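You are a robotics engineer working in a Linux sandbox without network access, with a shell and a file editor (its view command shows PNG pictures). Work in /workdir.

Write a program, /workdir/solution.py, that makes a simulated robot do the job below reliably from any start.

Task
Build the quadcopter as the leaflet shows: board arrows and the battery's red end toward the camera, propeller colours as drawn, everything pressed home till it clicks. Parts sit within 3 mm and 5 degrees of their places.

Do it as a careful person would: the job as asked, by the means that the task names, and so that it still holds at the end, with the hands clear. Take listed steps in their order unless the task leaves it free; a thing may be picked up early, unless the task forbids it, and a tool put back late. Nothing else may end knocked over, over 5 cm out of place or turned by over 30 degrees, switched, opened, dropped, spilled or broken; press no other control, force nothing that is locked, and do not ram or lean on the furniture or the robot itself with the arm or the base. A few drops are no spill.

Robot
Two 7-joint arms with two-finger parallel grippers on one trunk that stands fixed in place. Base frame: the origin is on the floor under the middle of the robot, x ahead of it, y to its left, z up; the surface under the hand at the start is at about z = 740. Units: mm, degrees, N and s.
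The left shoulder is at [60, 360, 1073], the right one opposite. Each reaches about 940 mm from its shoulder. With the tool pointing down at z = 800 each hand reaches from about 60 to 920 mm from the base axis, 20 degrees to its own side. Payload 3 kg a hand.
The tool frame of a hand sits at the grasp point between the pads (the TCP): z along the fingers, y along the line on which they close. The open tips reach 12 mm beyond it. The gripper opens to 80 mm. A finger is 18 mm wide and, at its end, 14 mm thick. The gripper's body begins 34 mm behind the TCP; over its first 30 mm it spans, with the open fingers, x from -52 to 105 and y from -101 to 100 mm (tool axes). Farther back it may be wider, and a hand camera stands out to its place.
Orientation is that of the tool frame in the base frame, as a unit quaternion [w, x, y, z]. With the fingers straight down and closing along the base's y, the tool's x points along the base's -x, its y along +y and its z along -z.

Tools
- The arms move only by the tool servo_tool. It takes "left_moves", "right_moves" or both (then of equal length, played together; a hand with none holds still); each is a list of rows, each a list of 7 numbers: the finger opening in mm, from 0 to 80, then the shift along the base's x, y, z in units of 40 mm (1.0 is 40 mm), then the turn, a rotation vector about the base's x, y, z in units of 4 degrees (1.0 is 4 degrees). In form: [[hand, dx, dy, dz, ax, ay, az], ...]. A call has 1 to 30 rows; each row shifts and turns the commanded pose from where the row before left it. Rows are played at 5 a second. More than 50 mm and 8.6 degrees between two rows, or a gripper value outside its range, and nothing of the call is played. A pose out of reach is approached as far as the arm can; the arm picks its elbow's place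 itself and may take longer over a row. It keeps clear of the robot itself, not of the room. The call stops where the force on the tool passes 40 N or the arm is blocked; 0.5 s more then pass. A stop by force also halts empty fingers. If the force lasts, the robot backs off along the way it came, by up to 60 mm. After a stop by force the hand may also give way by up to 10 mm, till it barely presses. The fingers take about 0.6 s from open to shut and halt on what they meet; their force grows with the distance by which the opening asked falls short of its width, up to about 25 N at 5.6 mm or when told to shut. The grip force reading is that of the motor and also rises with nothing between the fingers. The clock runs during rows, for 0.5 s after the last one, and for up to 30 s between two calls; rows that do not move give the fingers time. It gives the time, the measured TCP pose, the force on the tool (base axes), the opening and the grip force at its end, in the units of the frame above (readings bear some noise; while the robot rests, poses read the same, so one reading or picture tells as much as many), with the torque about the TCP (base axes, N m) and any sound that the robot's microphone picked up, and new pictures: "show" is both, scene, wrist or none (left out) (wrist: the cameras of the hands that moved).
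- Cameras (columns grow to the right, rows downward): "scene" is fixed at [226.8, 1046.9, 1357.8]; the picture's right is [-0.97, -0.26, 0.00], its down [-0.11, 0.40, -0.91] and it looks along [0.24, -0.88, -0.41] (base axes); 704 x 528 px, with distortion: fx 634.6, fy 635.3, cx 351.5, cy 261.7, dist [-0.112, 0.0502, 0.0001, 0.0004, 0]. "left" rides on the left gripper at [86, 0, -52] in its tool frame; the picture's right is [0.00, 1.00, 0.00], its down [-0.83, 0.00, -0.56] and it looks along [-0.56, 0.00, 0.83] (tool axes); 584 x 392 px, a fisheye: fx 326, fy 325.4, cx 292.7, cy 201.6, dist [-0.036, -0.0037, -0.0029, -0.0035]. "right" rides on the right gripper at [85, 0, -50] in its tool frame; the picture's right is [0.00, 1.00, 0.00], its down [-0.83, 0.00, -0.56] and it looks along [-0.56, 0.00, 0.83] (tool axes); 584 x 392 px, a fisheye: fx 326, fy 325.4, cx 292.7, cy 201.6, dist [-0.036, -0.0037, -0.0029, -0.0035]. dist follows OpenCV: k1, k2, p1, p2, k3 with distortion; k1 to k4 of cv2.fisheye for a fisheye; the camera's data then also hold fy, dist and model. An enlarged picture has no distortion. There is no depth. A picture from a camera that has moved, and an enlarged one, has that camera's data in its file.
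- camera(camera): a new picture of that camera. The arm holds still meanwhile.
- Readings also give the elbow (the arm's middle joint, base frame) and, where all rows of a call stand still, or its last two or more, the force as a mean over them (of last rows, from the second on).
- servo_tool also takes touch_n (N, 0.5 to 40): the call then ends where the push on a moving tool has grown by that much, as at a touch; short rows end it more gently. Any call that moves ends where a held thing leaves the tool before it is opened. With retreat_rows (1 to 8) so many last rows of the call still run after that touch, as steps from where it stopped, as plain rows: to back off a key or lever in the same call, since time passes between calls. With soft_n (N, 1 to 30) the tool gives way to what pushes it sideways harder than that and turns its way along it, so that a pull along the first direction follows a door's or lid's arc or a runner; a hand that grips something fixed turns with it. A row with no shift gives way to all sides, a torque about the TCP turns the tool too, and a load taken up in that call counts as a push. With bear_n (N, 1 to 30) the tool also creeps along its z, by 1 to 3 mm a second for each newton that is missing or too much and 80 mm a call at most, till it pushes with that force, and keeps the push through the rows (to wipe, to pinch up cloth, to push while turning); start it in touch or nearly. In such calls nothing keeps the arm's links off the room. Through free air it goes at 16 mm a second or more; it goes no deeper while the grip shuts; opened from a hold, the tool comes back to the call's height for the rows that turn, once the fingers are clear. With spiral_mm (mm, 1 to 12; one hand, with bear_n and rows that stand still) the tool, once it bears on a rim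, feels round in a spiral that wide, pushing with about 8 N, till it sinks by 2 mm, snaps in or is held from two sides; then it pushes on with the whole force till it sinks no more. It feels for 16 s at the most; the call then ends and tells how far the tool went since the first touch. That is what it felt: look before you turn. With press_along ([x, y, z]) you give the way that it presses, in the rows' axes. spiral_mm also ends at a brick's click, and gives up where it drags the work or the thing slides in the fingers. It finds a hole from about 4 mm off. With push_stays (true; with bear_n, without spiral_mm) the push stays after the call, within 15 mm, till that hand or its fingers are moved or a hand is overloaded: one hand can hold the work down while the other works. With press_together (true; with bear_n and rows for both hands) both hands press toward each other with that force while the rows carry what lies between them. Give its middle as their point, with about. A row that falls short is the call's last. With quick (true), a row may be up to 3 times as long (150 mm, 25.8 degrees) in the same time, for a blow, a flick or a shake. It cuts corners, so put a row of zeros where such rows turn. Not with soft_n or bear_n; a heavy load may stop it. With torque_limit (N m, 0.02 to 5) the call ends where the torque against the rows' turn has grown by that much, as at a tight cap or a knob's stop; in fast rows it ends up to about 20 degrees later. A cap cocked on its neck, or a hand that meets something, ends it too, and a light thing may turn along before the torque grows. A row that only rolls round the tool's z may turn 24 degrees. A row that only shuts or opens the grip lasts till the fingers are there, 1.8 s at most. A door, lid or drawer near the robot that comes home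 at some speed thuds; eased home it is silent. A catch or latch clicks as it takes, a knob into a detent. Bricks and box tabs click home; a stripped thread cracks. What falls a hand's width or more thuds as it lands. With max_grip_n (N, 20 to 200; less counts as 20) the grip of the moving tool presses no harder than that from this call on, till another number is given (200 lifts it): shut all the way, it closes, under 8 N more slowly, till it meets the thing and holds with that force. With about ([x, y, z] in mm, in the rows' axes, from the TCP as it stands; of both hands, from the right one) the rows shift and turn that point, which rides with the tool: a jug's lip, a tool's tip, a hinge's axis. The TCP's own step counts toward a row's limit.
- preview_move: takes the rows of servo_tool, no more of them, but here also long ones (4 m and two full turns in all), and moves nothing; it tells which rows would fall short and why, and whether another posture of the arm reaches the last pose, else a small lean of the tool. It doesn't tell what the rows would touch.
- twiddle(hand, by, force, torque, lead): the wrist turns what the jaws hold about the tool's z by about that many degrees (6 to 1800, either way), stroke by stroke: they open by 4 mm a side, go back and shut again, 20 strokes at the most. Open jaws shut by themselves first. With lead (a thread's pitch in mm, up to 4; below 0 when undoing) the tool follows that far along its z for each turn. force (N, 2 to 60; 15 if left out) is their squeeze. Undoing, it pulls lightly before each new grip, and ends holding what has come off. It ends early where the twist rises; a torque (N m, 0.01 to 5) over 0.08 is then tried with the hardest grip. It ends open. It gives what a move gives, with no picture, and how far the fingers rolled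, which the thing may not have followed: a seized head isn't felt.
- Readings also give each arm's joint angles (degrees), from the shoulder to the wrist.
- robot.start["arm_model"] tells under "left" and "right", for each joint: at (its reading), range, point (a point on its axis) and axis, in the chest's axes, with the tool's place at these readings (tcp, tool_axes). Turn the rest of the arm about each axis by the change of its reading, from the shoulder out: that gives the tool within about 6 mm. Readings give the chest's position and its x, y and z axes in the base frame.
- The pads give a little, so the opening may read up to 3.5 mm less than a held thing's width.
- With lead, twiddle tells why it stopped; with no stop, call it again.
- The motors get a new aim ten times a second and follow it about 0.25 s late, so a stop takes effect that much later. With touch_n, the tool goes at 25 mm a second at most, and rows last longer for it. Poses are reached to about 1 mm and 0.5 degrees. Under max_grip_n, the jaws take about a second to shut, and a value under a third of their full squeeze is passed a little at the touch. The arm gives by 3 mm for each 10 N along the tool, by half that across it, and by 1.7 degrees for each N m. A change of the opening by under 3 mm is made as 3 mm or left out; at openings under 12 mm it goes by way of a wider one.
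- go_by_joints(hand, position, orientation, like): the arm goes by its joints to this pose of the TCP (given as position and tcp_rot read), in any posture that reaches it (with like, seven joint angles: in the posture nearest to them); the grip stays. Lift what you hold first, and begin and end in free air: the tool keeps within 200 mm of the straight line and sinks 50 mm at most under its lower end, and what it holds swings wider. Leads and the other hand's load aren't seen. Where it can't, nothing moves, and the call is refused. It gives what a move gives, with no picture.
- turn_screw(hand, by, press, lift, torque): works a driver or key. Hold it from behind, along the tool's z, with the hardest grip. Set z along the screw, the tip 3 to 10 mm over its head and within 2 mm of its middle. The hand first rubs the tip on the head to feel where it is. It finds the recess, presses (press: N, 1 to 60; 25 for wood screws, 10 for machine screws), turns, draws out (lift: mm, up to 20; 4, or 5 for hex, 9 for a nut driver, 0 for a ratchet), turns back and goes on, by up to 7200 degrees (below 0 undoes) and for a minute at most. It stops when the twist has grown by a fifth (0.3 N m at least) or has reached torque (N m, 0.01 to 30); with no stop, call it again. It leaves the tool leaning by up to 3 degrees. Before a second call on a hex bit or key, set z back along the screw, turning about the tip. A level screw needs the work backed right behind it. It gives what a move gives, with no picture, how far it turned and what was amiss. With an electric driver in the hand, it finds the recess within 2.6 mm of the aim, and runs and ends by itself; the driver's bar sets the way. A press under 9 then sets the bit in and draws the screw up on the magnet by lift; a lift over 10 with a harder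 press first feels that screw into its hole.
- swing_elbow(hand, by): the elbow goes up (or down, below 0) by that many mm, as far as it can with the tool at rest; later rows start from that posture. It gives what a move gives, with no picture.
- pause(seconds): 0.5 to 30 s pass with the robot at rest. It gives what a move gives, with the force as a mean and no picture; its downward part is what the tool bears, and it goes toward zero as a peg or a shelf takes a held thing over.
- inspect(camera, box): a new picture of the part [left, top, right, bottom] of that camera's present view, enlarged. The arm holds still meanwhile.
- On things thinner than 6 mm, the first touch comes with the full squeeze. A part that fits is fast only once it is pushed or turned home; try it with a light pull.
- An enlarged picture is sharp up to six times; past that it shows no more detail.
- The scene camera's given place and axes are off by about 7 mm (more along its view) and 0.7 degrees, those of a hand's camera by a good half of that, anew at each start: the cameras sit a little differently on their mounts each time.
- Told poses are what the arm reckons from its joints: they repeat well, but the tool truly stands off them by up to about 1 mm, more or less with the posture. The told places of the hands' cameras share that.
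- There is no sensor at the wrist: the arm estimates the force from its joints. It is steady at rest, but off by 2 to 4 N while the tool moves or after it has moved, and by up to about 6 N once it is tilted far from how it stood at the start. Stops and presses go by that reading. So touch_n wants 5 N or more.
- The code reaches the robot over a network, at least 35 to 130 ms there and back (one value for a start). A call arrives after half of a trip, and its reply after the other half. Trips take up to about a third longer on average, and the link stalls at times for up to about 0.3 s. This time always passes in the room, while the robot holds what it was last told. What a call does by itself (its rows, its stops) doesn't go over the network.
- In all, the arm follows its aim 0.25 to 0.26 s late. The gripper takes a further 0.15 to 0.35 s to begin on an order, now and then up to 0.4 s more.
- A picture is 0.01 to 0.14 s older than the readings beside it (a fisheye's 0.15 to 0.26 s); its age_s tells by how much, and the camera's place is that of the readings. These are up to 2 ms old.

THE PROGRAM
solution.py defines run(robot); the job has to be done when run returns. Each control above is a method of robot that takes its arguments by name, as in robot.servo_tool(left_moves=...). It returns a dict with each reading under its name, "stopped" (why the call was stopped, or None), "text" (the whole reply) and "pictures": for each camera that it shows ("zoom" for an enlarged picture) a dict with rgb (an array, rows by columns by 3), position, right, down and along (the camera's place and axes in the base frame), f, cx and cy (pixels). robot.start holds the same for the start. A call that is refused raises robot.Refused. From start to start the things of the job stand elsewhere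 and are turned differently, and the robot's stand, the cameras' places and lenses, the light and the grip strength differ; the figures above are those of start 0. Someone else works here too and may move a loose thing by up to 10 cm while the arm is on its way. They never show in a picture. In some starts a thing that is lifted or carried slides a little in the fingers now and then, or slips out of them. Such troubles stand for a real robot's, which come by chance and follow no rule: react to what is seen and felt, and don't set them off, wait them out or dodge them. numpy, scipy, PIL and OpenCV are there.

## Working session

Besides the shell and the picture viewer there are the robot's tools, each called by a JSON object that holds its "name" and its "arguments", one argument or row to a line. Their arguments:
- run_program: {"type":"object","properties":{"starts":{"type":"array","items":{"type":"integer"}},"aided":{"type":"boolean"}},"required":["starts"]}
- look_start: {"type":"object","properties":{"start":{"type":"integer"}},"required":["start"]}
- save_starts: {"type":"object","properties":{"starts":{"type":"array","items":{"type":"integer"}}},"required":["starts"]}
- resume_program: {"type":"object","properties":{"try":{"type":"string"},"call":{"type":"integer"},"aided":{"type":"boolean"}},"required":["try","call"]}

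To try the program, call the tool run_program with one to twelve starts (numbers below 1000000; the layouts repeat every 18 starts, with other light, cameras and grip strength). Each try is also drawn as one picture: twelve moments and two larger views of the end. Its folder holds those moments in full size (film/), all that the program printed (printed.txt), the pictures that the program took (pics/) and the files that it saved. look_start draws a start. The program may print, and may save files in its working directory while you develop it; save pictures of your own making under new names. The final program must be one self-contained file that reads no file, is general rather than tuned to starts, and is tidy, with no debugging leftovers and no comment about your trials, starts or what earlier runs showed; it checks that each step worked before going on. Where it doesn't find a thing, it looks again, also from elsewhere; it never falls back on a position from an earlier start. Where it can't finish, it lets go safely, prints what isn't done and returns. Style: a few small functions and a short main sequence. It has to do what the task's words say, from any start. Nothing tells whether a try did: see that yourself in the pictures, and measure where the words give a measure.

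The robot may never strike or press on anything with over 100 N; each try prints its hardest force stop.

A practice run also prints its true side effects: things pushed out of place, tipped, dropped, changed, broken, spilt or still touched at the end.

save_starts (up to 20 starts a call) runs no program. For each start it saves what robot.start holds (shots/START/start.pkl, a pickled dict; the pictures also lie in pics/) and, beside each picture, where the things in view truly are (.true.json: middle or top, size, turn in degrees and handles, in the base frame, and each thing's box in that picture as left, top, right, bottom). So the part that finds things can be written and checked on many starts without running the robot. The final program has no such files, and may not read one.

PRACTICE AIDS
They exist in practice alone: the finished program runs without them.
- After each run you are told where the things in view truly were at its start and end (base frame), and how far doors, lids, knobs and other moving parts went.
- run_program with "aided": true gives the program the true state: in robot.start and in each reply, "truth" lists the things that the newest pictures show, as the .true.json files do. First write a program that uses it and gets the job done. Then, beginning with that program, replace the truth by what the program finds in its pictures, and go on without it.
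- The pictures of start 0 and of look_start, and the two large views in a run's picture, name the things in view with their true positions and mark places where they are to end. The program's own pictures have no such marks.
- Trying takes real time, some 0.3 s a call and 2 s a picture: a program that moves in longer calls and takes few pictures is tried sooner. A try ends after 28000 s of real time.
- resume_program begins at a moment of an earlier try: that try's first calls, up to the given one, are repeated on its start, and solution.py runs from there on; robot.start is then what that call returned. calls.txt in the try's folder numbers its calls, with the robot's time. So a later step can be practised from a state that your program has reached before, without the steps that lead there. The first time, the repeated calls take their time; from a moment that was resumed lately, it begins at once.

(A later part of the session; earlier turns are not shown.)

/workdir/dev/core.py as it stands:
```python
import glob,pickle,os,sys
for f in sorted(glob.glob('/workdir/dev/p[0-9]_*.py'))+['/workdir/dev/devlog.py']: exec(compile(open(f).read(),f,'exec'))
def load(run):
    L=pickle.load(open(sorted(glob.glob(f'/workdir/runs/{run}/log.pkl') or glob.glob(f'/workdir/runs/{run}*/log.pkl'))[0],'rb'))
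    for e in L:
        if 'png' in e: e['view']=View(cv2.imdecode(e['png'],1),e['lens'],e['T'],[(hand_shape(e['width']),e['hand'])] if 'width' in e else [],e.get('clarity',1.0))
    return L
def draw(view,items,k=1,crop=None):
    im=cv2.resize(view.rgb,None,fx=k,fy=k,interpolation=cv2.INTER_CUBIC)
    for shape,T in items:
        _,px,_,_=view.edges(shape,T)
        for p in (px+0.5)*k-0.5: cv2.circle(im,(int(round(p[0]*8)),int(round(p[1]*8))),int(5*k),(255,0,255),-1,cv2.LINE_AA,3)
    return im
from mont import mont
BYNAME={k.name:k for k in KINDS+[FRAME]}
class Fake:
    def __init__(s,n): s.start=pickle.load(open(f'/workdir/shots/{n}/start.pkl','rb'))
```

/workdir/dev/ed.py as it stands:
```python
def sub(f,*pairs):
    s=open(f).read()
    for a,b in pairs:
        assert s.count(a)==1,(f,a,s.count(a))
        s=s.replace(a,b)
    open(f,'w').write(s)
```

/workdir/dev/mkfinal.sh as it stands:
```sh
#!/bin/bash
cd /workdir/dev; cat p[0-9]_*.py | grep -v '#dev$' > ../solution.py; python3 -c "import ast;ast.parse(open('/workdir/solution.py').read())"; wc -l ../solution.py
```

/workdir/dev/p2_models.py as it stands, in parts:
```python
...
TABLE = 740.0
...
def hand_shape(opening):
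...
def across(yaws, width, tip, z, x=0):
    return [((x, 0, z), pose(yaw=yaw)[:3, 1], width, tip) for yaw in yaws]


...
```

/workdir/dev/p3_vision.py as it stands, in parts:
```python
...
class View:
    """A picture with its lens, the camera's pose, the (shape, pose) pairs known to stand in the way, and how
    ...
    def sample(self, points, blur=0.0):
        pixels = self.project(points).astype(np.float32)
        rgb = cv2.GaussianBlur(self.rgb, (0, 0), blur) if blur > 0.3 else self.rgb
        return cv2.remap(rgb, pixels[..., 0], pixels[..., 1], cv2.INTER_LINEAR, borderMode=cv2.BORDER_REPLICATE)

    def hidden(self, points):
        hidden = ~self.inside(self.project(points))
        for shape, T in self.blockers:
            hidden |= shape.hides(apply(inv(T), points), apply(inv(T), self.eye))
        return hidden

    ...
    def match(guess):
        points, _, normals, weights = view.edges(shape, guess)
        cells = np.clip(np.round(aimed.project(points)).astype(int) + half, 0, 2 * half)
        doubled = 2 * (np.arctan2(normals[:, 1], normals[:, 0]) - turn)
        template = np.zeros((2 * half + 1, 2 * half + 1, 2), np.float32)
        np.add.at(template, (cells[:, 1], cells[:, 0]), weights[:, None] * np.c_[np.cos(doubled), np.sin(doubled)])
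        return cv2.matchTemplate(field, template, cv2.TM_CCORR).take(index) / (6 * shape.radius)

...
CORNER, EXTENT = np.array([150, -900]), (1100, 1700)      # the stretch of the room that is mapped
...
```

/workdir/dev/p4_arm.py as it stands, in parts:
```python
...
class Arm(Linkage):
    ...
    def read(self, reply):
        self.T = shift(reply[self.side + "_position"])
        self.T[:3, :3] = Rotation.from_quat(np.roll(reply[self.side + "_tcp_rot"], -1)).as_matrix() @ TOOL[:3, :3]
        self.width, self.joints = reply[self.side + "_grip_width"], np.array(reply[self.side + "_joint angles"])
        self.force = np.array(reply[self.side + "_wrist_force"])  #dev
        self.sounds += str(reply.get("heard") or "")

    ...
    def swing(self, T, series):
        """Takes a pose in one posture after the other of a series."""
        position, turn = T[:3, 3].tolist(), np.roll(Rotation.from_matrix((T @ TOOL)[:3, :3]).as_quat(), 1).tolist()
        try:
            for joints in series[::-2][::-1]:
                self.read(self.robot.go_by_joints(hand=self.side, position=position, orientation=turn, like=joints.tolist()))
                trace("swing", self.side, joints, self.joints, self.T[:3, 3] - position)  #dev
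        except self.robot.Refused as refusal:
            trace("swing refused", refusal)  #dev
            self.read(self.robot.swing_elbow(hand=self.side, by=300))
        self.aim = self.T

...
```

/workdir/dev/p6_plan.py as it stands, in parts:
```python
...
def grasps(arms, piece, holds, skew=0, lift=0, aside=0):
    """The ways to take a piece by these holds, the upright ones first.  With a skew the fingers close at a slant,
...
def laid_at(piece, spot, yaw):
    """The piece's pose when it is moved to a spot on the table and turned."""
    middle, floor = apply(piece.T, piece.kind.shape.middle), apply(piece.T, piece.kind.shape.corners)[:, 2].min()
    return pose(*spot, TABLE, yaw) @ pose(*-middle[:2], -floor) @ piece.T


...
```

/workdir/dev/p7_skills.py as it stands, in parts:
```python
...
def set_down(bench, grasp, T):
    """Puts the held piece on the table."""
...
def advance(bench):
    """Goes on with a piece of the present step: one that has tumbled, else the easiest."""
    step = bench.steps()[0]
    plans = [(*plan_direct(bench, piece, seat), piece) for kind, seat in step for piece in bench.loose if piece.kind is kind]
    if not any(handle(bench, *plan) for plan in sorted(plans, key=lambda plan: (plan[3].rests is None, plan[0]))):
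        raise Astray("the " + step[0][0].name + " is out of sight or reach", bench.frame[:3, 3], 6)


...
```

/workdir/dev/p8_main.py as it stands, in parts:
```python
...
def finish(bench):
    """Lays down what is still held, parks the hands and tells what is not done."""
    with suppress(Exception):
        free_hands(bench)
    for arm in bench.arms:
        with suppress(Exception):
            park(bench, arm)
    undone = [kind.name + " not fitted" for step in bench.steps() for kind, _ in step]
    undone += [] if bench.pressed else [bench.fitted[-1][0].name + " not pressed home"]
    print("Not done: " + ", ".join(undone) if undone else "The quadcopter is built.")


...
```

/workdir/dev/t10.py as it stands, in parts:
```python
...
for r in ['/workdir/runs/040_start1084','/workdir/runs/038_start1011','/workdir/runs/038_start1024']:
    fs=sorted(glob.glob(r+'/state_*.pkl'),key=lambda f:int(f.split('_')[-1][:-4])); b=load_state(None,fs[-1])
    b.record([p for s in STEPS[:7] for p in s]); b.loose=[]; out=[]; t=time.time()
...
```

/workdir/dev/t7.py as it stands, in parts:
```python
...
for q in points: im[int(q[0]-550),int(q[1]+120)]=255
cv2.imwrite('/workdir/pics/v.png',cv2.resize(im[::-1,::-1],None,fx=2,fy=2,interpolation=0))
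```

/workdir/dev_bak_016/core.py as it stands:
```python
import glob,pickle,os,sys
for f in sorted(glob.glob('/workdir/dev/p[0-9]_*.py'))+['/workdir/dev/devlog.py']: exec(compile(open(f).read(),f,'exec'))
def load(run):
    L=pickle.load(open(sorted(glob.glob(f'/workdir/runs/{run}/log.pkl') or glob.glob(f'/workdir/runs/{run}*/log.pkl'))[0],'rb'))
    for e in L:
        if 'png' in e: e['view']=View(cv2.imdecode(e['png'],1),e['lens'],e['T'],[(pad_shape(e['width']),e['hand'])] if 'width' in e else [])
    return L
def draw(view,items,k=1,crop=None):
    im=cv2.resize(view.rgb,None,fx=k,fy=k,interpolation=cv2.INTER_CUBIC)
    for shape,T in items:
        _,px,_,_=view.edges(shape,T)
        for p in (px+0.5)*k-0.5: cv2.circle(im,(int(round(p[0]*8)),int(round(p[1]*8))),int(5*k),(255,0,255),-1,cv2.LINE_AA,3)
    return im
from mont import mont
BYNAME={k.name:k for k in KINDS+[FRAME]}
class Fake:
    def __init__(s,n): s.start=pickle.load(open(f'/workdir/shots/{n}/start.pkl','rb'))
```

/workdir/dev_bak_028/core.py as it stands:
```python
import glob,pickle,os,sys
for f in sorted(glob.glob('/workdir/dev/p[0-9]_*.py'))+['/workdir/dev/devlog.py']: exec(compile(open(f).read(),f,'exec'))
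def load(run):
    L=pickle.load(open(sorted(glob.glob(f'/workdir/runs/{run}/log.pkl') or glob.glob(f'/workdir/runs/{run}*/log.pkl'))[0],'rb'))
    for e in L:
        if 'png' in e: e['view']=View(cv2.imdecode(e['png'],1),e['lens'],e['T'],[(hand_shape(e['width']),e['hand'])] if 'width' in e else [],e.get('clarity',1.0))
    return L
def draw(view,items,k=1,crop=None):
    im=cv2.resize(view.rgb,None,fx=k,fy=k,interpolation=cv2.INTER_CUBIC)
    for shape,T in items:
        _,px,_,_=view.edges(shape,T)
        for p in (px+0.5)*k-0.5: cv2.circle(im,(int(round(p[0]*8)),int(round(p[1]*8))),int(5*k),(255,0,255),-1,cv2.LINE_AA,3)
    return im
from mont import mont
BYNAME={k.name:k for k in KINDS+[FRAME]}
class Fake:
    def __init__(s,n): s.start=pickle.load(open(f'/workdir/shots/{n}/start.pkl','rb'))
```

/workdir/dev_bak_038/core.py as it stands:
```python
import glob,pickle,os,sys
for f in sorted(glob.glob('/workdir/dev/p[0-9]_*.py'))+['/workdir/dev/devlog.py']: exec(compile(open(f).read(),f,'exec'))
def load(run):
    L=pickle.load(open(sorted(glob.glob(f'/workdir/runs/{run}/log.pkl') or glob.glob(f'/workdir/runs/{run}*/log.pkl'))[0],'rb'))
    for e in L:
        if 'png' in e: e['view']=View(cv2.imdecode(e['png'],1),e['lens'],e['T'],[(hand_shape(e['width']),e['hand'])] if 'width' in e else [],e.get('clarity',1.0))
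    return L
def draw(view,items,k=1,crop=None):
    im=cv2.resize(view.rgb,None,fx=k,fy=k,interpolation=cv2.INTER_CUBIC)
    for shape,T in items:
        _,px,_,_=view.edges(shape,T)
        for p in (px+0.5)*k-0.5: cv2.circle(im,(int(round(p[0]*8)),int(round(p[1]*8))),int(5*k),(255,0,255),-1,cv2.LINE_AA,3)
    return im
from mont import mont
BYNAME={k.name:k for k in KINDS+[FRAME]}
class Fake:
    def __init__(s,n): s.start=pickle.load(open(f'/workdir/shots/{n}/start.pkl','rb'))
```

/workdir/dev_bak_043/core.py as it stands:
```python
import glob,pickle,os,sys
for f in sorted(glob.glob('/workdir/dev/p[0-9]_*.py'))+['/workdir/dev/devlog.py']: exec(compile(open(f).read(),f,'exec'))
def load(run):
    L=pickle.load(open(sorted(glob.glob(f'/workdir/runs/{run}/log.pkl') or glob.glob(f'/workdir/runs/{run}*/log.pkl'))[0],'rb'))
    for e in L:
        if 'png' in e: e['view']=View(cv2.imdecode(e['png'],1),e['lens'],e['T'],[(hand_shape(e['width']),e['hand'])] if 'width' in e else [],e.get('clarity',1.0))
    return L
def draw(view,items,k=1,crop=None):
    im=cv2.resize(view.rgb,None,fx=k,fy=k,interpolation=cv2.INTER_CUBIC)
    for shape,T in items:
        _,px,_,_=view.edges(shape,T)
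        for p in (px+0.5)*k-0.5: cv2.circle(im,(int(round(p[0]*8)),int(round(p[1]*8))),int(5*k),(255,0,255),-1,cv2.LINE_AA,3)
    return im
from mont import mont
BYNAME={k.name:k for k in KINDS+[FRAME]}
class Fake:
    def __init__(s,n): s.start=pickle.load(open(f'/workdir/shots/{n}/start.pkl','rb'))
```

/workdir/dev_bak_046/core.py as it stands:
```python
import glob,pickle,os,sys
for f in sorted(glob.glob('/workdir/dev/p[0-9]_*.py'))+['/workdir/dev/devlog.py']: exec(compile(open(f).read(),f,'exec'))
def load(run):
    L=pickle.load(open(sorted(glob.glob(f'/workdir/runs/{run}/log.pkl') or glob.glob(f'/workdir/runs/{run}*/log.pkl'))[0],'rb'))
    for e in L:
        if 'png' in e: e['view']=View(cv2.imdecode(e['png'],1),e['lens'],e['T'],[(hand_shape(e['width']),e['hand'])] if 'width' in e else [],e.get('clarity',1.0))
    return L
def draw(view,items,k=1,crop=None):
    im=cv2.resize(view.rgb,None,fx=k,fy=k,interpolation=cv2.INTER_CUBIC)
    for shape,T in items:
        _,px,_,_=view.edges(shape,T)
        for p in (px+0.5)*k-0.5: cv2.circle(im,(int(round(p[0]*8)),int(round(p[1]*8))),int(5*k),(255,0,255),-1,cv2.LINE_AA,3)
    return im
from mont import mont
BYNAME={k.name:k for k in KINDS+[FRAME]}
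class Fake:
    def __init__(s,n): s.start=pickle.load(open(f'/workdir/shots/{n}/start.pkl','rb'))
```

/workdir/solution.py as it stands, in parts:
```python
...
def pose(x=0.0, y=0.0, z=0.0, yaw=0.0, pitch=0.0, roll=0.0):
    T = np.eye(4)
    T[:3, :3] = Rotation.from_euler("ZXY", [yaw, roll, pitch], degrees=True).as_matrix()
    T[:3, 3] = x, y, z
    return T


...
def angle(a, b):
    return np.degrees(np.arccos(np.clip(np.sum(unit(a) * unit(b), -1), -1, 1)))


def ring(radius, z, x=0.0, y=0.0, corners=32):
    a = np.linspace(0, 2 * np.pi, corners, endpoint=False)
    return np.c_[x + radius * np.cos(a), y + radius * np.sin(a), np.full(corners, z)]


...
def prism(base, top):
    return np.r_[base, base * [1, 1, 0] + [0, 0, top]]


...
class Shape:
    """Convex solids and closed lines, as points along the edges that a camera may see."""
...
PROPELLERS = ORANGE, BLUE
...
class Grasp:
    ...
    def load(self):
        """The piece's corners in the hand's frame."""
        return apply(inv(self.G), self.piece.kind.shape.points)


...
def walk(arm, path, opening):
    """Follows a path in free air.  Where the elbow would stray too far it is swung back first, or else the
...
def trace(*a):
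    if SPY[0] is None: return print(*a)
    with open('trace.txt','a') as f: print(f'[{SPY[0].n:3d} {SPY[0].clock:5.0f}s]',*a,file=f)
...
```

```bash
cd /workdir/dev; grep -l "def leaflet" /workdir/runs/*/solution.py | while read f; do if ! grep -q "def leaflet(robot): pass" $f; then echo $f; fi; done | head -30; python3 -c "
from PIL import Image; print(Image.open('/workdir/pics/leaf.png').size)"; ls /workdir/shots | tr '\n' ' '
```

```text
/workdir/runs/017_start1/solution.py
/workdir/runs/017_start7/solution.py
/workdir/runs/017_start8/solution.py
/workdir/runs/020_start10/solution.py
/workdir/runs/020_start12/solution.py
/workdir/runs/020_start14/solution.py
/workdir/runs/020_start3/solution.py
/workdir/runs/024_start18/solution.py
/workdir/runs/024_start22/solution.py
/workdir/runs/024_start23/solution.py
/workdir/runs/024_start24/solution.py
/workdir/runs/024_start27/solution.py
/workdir/runs/027_start11/solution.py
/workdir/runs/027_start13/solution.py
/workdir/runs/027_start15/solution.py
/workdir/runs/027_start17/solution.py
/workdir/runs/027_start20/solution.py
/workdir/runs/027_start34/solution.py
/workdir/runs/028_start20/solution.py
/workdir/runs/028_start36/solution.py
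/workdir/runs/028_start40/solution.py
/workdir/runs/028_start42/solution.py
/workdir/runs/028_start45/solution.py
(1408, 1575)
0 1 10 11 12 13 14 15 16 17 2 3 32 4 5 50 6 7 8 9 
```

View /workdir/pics/leaf.png

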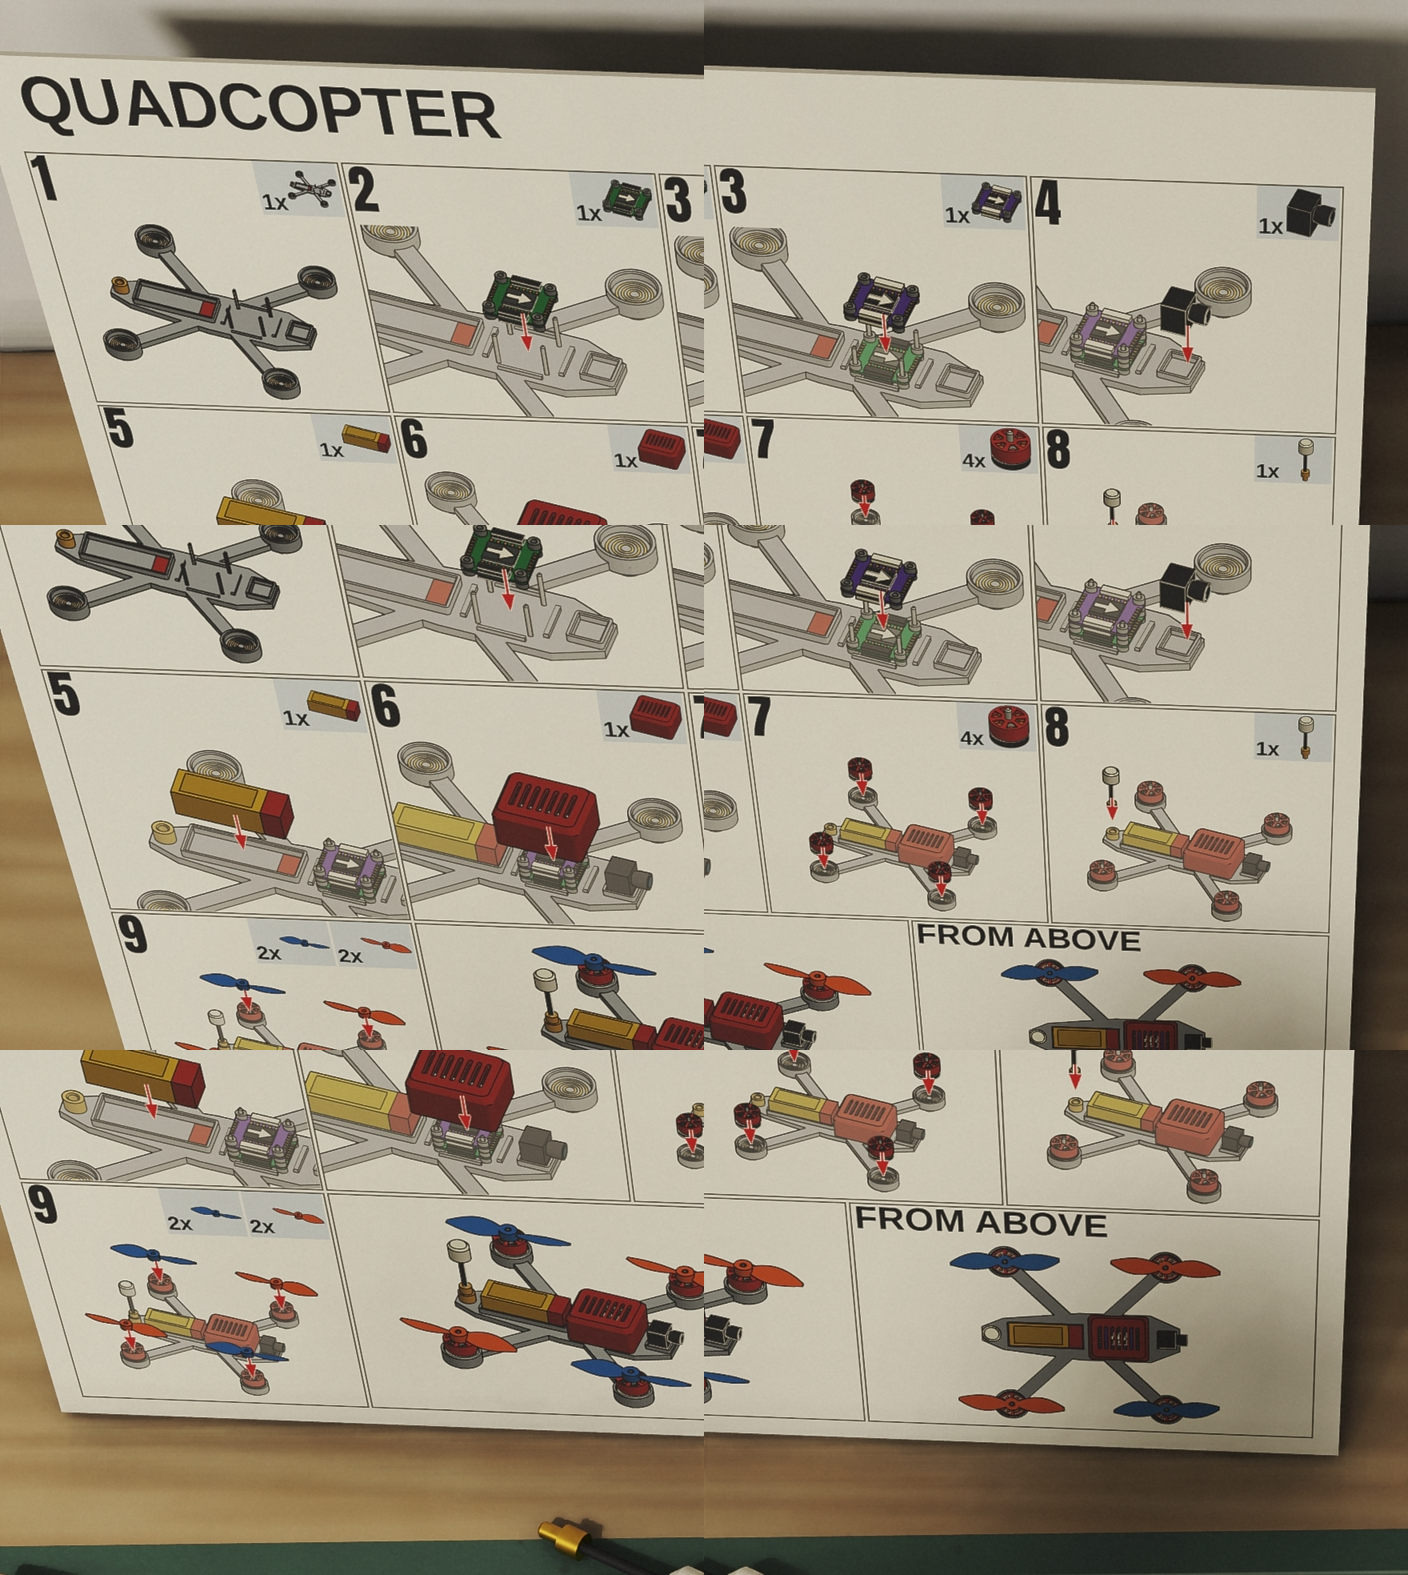

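```bash
cd /workdir/runs; grep -A8 "def leaflet" 028_start20/solution.py | cut -c1-220; ls 028_start20/pics | head -8; python3 - <<'E'
import cv2,glob,pickle,numpy as np
import os
tiles={}
for r in sorted(glob.glob('/workdir/runs/04[567]_*')):
    s=int(r.split('start')[1])%18
    best=None
    for e in pickle.load(open(r+'/log.pkl','rb')):
        if e['tag']=='survey' and e['n']<70:
            im=cv2.imdecode(e['png'],1)
            if best is None: best=[]
            best.append((e['n'],im))
    print(s,r[-13:],[n for n,_ in best])
E
```

```text
def leaflet(robot):
    p=robot.start['pictures']['scene']; v=View(p['rgb'],p,camera_pose(p))
    px=np.clip(v.project([(x,y,z) for x,z in((860,740),(1150,1010)) for y in(-300,330)]),0,[704,528])
    robot.inspect(camera='scene',box=[int(a) for a in np.r_[px.min(0),px.max(0)]])
final_run=run
build.__defaults__=(8,)
def run(robot):
    try: final_run(Spy(robot))
    finally: savelog(); print('cpu',round(_time.process_time()))
000_left.json
000_left.png
000_right.json
000_right.png
000_scene.json
000_scene.png
003_zoom.json
003_zoom.png
3 045_start1101 [4, 15, 35, 47, 49, 60, 62, 64, 66]
7 045_start1105 [4, 16, 30, 41, 45, 56, 58, 60, 62]
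16 045_start1114 [4, 16, 40, 51, 56, 67, 69]
17 045_start1115 [4, 9, 13, 25, 46, 50, 52, 63, 65, 67, 69]
4 046_start1102 [4, 16, 34, 47, 50, 62, 64, 66, 68]
9 046_start1107 [4, 15, 34, 42, 45, 59, 62, 64, 66]
10 046_start1108 [4, 15, 31, 36, 38, 49, 51, 53, 55]
12 046_start1110 [4, 17, 36, 41, 43, 54, 56, 58, 60]
0 047_start1116 [4, 16, 33, 37, 39, 50, 52, 54, 56]
1 047_start1117 [4, 15, 36, 40, 42, 53, 55, 57, 59]
2 047_start1118 [4, 15, 32, 37, 39, 50, 52, 54, 56]
5 047_start1121 [4, 16, 33, 39, 42, 53, 55, 57, 59]
6 047_start1122 [4, 15, 32, 38, 40, 51, 53, 55, 57]
8 047_start1124 [4, 16, 34, 39, 43, 54, 56, 58, 60]
11 047_start1127 [4, 15, 31, 41, 46, 57, 59, 61, 63]
13 047_start1129 [4, 16, 37, 41, 43, 54, 56, 58, 60, 68]
14 047_start1130 [4, 17, 33, 35, 37, 48, 51, 53, 55]
15 047_start1131 [4, 15, 33, 37, 39, 50, 52, 54, 56, 62]
```

```bash
cd /workdir/dev; cat > leafs.py <<'E'
from core import *
import glob,pickle
tiles={}
for r in sorted(glob.glob('/workdir/runs/04[567]_*')):
    s=int(r.split('start')[1])%18
    L=[e for e in pickle.load(open(r+'/log.pkl','rb')) if e['tag']=='survey' and e['n']<70]
    st=pickle.load(open(sorted(glob.glob(r+'/state_*.pkl'))[0],'rb')); g=cv2.imdecode(st['ground'],-1).astype(float)
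    lean=(g>TABLE+14)&(g<TABLE+60); lean[:600]=0
    xs,ys=np.nonzero(lean); x0=np.median(xs)+CORNER[0]-20; y0=np.median(ys)+CORNER[1]
    u,v=np.meshgrid(np.arange(230,-230,-1.3),np.arange(200,-40,-1.3))
    P=np.dstack([x0+v*np.cos(np.radians(55)),y0+u,TABLE+v*np.sin(np.radians(55))])
    best=None
    for e in L:
        V=View(cv2.imdecode(e['png'],1),e['lens'],e['T'],[(hand_shape(80),e['hand'])])
        c=P[100::10,::10].reshape(-1,3); sc=(~V.hidden(c)).mean()-np.linalg.norm(V.eye-c.mean(0))/1500
        if best is None or sc>best[0]: best=(sc,V)
    im=best[1].sample(P)[...,::-1].copy(); im=np.clip(im*(200/np.percentile(im,90)),0,255).astype(np.uint8)
    cv2.putText(im,str(s),(3,15),0,0.5,(0,0,255),2); tiles[s]=im
T=[tiles[k] for k in sorted(tiles)]; T+=[T[0]*0]*(-len(T)%4)
cv2.imwrite('/workdir/pics/v.png',np.vstack([np.hstack(T[i:i+4]) for i in range(0,len(T),4)]))
E
python3 leafs.py
```

```text
(no output)
```

View /workdir/pics/v.png

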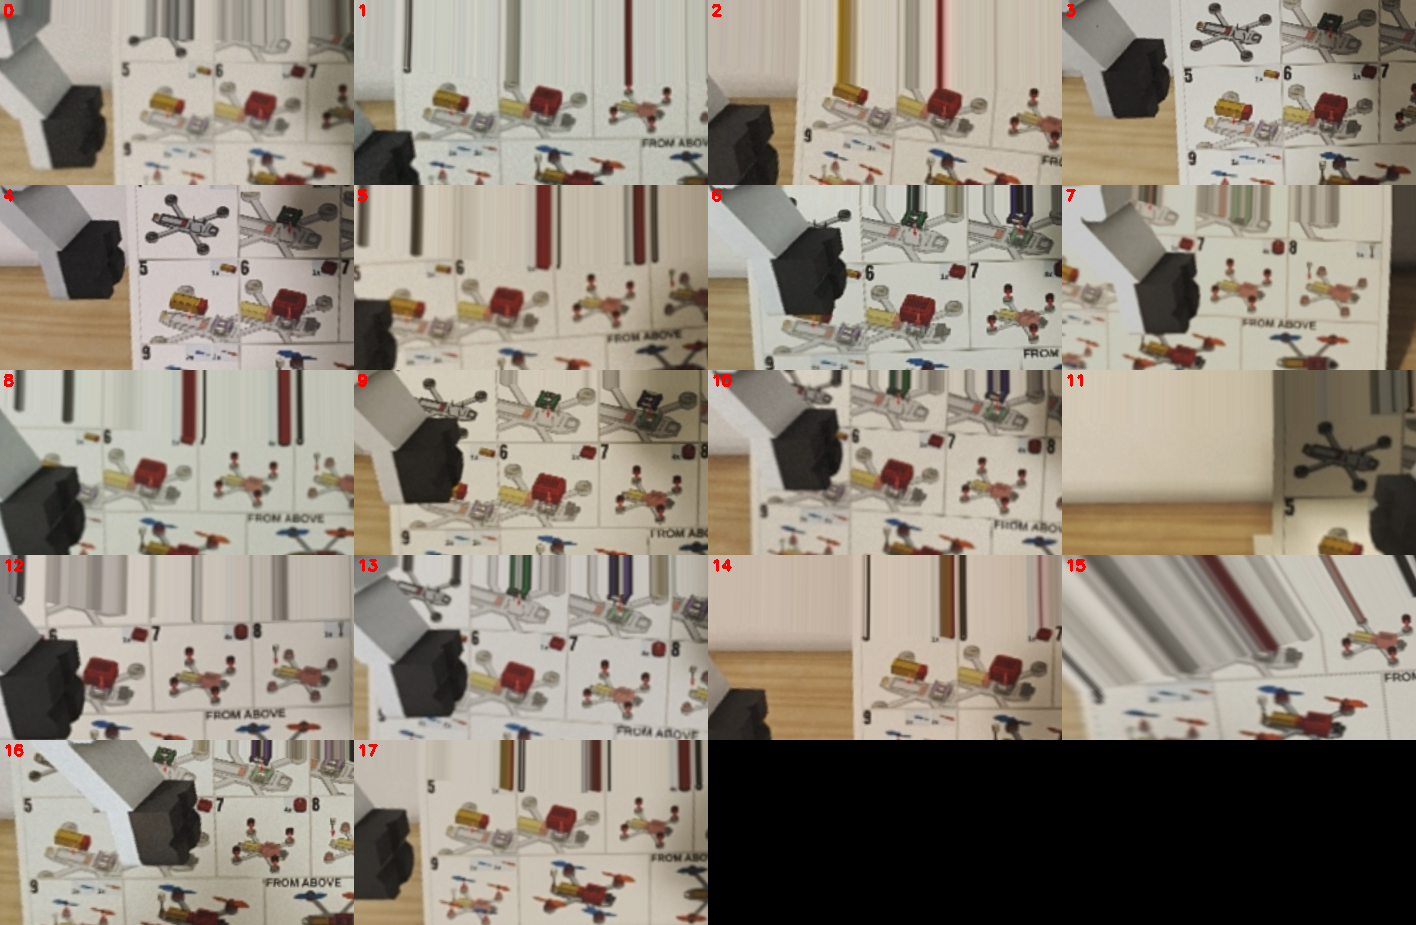

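```bash
cd /workdir/dev; sed -i 's/np.arange(230,-230,-1.3),np.arange(200,-40,-1.3)/np.arange(200,-400,-1.7),np.arange(30,-210,-1.7)/; s/P\[100::10,::10\]/P[::10,::10]/' leafs.py; python3 leafs.py
```

```text
(no output)
```

View /workdir/pics/v.png

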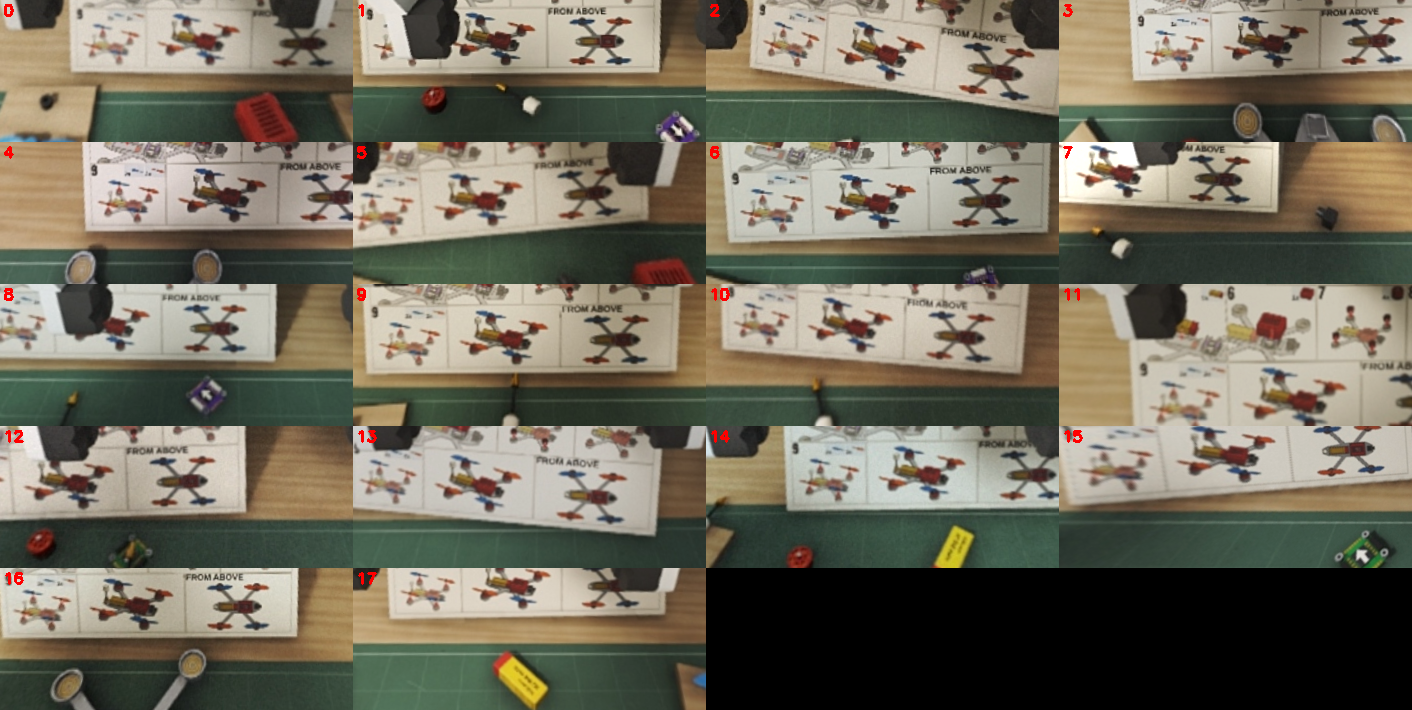

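```bash
cd /workdir/dev; python3 - <<'E'
from ed import sub
sub('p4_arm.py',("except self.robot.Refused as refusal:","except self.robot.Refused:"),('trace("swing refused", refusal)','trace("swing refused")'))
sub('p8_main.py',('''    print("Not done''','''    undone += [kind.name + " not turned as drawn" for kind, seat in bench.fitted if kind in PROPELLERS and abs(seat[1, 0]) > 0.09]
    print("Not done'''))
E
./mkfinal.sh; cd /workdir; grep -n -E "DEBUG|trace|note\(|tell\(|leaflet\(|save_state|\.ref\b|traceback|desc\(|open\(|pickle|#dev|truth" solution.py; python3 -m pyflakes solution.py 2>&1 | head; python3 -m pylint --version 2>&1 | head -1; awk 'length>125' solution.py | wc -l; awk 'length>125{print FILENAME": "FNR": "length}' solution.py | head -30; python3 - <<'E'
import ast,builtins,re
src=open('/workdir/solution.py').read(); t=ast.parse(src)
top=set(dir(builtins))
for n in t.body:
    for m in ([n] if isinstance(n,(ast.FunctionDef,ast.ClassDef)) else ast.walk(n)):
        if isinstance(m,(ast.FunctionDef,ast.ClassDef)): top.add(m.name)
        if isinstance(m,ast.Name) and isinstance(m.ctx,ast.Store): top.add(m.id)
        if isinstance(m,ast.alias): top.add(m.asname or m.name)
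for f in ast.walk(t):
    if isinstance(f,ast.FunctionDef):
        st={m.id for m in ast.walk(f) if isinstance(m,ast.Name) and isinstance(m.ctx,ast.Store)}|{m.arg for m in ast.walk(f) if isinstance(m,ast.arg)}|{m.name for m in ast.walk(f) if isinstance(m,(ast.FunctionDef,ast.ExceptHandler)) and m is not f and m.name}
        ld={m.id for m in ast.walk(f) if isinstance(m,ast.Name) and isinstance(m.ctx,ast.Load)}
        if ld-st-top: print(f.name,'undefined',ld-st-top)
        if st-ld-{'_','self'}: print(f.name,'unused',st-ld-{'_','self'})
        if len(re.findall(r'\b'+f.name+r'\b',src))<2 and f.name!='run': print('never called',f.name)
for n in top-set(dir(builtins)):
    if len(re.findall(r'\b'+n+r'\b',src))<2: print('once',n)
print(sorted([(f.end_lineno-f.lineno+1,f.name) for f in ast.walk(t) if isinstance(f,ast.FunctionDef)])[-8:])
E
```

```text
1675 ../solution.py
python3.13: No module named pyflakes
python3.13: No module named pylint
12
solution.py: 214: 128
solution.py: 216: 130
solution.py: 270: 129
solution.py: 490: 134
solution.py: 800: 129
solution.py: 992: 128
solution.py: 1024: 130
solution.py: 1048: 127
solution.py: 1315: 133
solution.py: 1593: 128
solution.py: 1595: 128
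solution.py: 1666: 130
match undefined {'field', 'index', 'aimed', 'shape', 'turn', 'view', 'half'}
misfit undefined {'marks', 'level', 'told', 'seen'}
once run
[(23, 'press_home'), (23, 'scan'), (23, 'take'), (24, '__init__'), (24, 'matcher'), (25, 'look_again'), (28, 'calibrate'), (30, 'refine')]
```

```bash
cd /workdir; awk 'length>125{print FNR": "$0}' solution.py; sed -n 1,30p solution.py; tail -50 solution.py
```

```text
214:     lower = [radii, [-4.5, -6.3, -7.95, -9.25, -9.65, -9.3, -8.25, -7.1, -4.5], [2.4, 1.8, 1.3, 1.1, 1.4, 2.1, 2.95, 3.65, 4.1]]
216:     return Shape([prism(ring(7.53, 0), 9)], [ring(2.5, 0, corners=16), ring(2.5, 9, corners=16), blade, blade * [-1, -1, 1]], 0.7)
270:               holds=across([0], 18, 1.5, 61), spare=[((0, 0, 35), UP, 70, 1), *across([0], 4.4, 1, 40), *across([0], 10, 1, 12)],
490:                 matches = [match for match in matches if angle(match[1][:3, 1], start[:3, 1]) > 40 and match[0] > 0.6 * matches[0][0]]
800:         return View(picture["rgb"], picture, told @ self.correction, [(hand_shape(self.width), self.T), *blockers], self.clarity)
992:     return min(((grasp.cost(relief, bench.frame @ seat @ pose(yaw=turn)) + 30 * (turn not in kind.turns), seat @ pose(yaw=turn))
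1024:     seconds = cheapest(((best_turn(bench, relief, grasp, seat)[0], grasp) for grasp in grasps(bench.arms, piece, kind.holds)), 10)
1048:             swings.append((0.3 * cost + 0.05 * lean_cost(hand) + outcome + 2 * fall, grasp, pose(z=TABLE + fall - low) @ hand))
1315:         if bench.missing(kind) > 0 and not any(other is kind and np.linalg.norm(seen - spot) < 20 for other, seen in bench.examined):
1593:         places = [laid_at(grasp.piece, spot, yaw) for spot in free_spots(bench, relief, grasp.piece.kind.shape.radius + 18)[:25]
1595:         set_down(bench, grasp, min(places, key=lambda T: grasp.cost(relief, T) + np.linalg.norm((T - grasp.arm.T)[:2, 3]) / 10))
1666:     undone += [kind.name + " not turned as drawn" for kind, seat in bench.fitted if kind in PROPELLERS and abs(seat[1, 0]) > 0.09]
"""Builds the quadcopter of the leaflet with two arms.

Every part has a small 3D model whose edges are fitted to the pictures of the hand cameras: on the table
before the grasp, in the fingers over its place, and on the frame afterwards.  Lengths are in mm, angles in
degrees, and poses are 4 x 4 matrices in the base frame unless a name says otherwise.
"""
import itertools
from contextlib import suppress
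from dataclasses import dataclass, replace
from functools import reduce

import cv2
import numpy as np
from scipy.optimize import least_squares
from scipy.spatial import ConvexHull
from scipy.spatial.transform import Rotation


class Astray(Exception):
    """A thing is not where it was thought to be, or a step did not work.  near tells where to look, and weight
    how much patience it uses up."""

    def __init__(self, message, near, weight=1):
        super().__init__(message)
        self.near, self.weight = np.array(near[:2]), weight


# ---------------------------------------------------------------- poses and shapes

def pose(x=0.0, y=0.0, z=0.0, yaw=0.0, pitch=0.0, roll=0.0):

def recover(bench, near):
    laid = free_hands(bench)
    look_again(bench, near if laid is None else laid)


# ---------------------------------------------------------------- the job

def build(bench, patience=20):
    """Works through the leaflet, and looks again whenever something goes wrong."""
    near = None
    for _ in range(250):
        try:
            if bench.mat is None or bench.frame is None:
                bench.frame = None
                look_round(bench)
            elif near is not None:
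                recover(bench, near)
            elif not bench.pressed:
                press_home(bench, *bench.fitted[-1])
            elif bench.steps():
                advance(bench)
            near = None
        except Exception as error:      # a refused call or a failed fit is met in the same way
            trouble = error if isinstance(error, Astray) else Astray(repr(error), [550, 0], 3)
            print("Trouble:", trouble)
            near, patience = trouble.near, patience - trouble.weight
            if patience < 0:
                return


def finish(bench):
    """Lays down what is still held, parks the hands and tells what is not done."""
    with suppress(Exception):
        free_hands(bench)
    for arm in bench.arms:
        with suppress(Exception):
            park(bench, arm)
    undone = [kind.name + " not fitted" for step in bench.steps() for kind, _ in step]
    undone += [] if bench.pressed else [bench.fitted[-1][0].name + " not pressed home"]
    undone += [kind.name + " not turned as drawn" for kind, seat in bench.fitted if kind in PROPELLERS and abs(seat[1, 0]) > 0.09]
    print("Not done: " + ", ".join(undone) if undone else "The quadcopter is built.")


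def run(robot):
    bench = Bench([Arm(robot, "left"), Arm(robot, "right")])
    for arm in bench.arms:
        arm.move(pose(*arm.T[:2, 3], 1120), arm.rest)
    build(bench)
    finish(bench)
```

```bash
cd /workdir/dev; cp ../solution.py /tmp/before.py; python3 - <<'E'
from ed import sub
sub('p2_models.py',
("-7.1, -4.5], [2.4, 1.8,","-7.1, -4.5],\n             [2.4, 1.8,"),
("    return Shape([prism(ring(7.53, 0), 9)], [ring(2.5, 0, corners=16),","    return Shape([prism(ring(7.53, 0), 9)],\n                 [ring(2.5, 0, corners=16),"),
("holds=across([0], 18, 1.5, 61), spare=","holds=across([0], 18, 1.5, 61),\n              spare="))
sub('p3_vision.py',("                matches = [match for match in matches if angle(match[1][:3, 1]","                matches = [match for match in matches\n                           if angle(match[1][:3, 1]"))
sub('p4_arm.py',('told @ self.correction, [(hand_shape(self.width), self.T), *blockers], self.clarity)','told @ self.correction,\n                    [(hand_shape(self.width), self.T), *blockers], self.clarity)'))
sub('p6_plan.py',("30 * (turn not in kind.turns), seat @ pose(yaw=turn))","30 * (turn not in kind.turns),\n                 seat @ pose(yaw=turn))"),
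("[0], grasp) for grasp in grasps(bench.arms, piece, kind.holds)), 10)","[0], grasp)\n                        for grasp in grasps(bench.arms, piece, kind.holds)), 10)"),
("outcome + 2 * fall, grasp, pose","outcome + 2 * fall,\n                           grasp, pose"))
sub('p7_skills.py',("np.linalg.norm(seen - spot) < 20 for other, seen","np.linalg.norm(seen - spot) < 20\n                                               for other, seen"),
("laid_at(grasp.piece, spot, yaw) for spot in free_spots","laid_at(grasp.piece, spot, yaw)\n                  for spot in free_spots"),
("        set_down(bench, grasp, min(places, key=","        set_down(bench, grasp,\n                 min(places, key="))
sub('p8_main.py',("for kind, seat in bench.fitted if kind in PROPELLERS","for kind, seat in bench.fitted\n               if kind in PROPELLERS"))
E
./mkfinal.sh; python3 -c "
import ast; print(ast.dump(ast.parse(open('/tmp/before.py').read()))==ast.dump(ast.parse(open('/workdir/solution.py').read())))"
python3 - <<'E'
from ed import sub
sub('p8_main.py',("                advance(bench)\n","                advance(bench)\n            else:\n                return\n"))
E
./mkfinal.sh; cd /workdir; python3 -c "import solution; print('ok')"; rm -rf __pycache__; grep -n "#" solution.py | grep -v -- "-----" | cut -c1-170; cp -r dev dev_bak_050; cp solution.py /workdir/dev_bak_050/final_050.py
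```

```text
1687 ../solution.py
True
1689 ../solution.py
ok
236:    patch: tuple                            # middle and size of what has that colour
237:    holds: list = ()                        # point, line of closing, width, least height of the finger tips
238:    spare: list = ()                        # more holds, good only for moving it on the table
239:    entry: float = 0                        # how far over its seat it first meets something
240:    top: float = 0                          # where it is pressed home
241:    topple: float = 0                       # the lean from which it falls back into its usual way of lying
242:    turns: tuple = (0,)                     # the yaws that look alike
243:    rests: tuple = (pose(), pose(z=12))     # how it may lie on the table or a peg board, the usual way first
244:    light: tuple = ()                       # points on top that are lighter than those at the other end
257:LADEN = replace(FRAME, colour="yellow", patch=(-45.5, 0, DECK + 18, 13))      # the frame, told by the battery in it
276:# A propeller is held a little turned, so that the raised edges of its blades stay clear of the pads.
284:# The leaflet: each step lists (kind, seat on the frame).
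530:CORNER, EXTENT = np.array([150, -900]), (1100, 1700)      # the stretch of the room that is mapped
534:# The ranges of hue, saturation and brightness against the surroundings.
595:GIVE = 0.6                # mm by which the aim runs ahead of a pressing hand for each newton
596:TOOL = pose(pitch=180)    # A hand's pose is that of its TCP with z up the fingers and x away from the camera.
827:PLAY = 11    # how much wider than a part the fingers open
1471:        arm.bear(6, pose(*(goal - arm.T)[:2, 3]))      # takes the frame back to where it was
1505:    bench.flops.append((arm, arm.T))      # stands unless all goes well
1510:    with suppress(Astray):      # the frame may hang askew on the part
1518:        bench.held = grasp      # it may have clung to a finger
1662:        except Exception as error:      # a refused call or a failed fit is met in the same way
```

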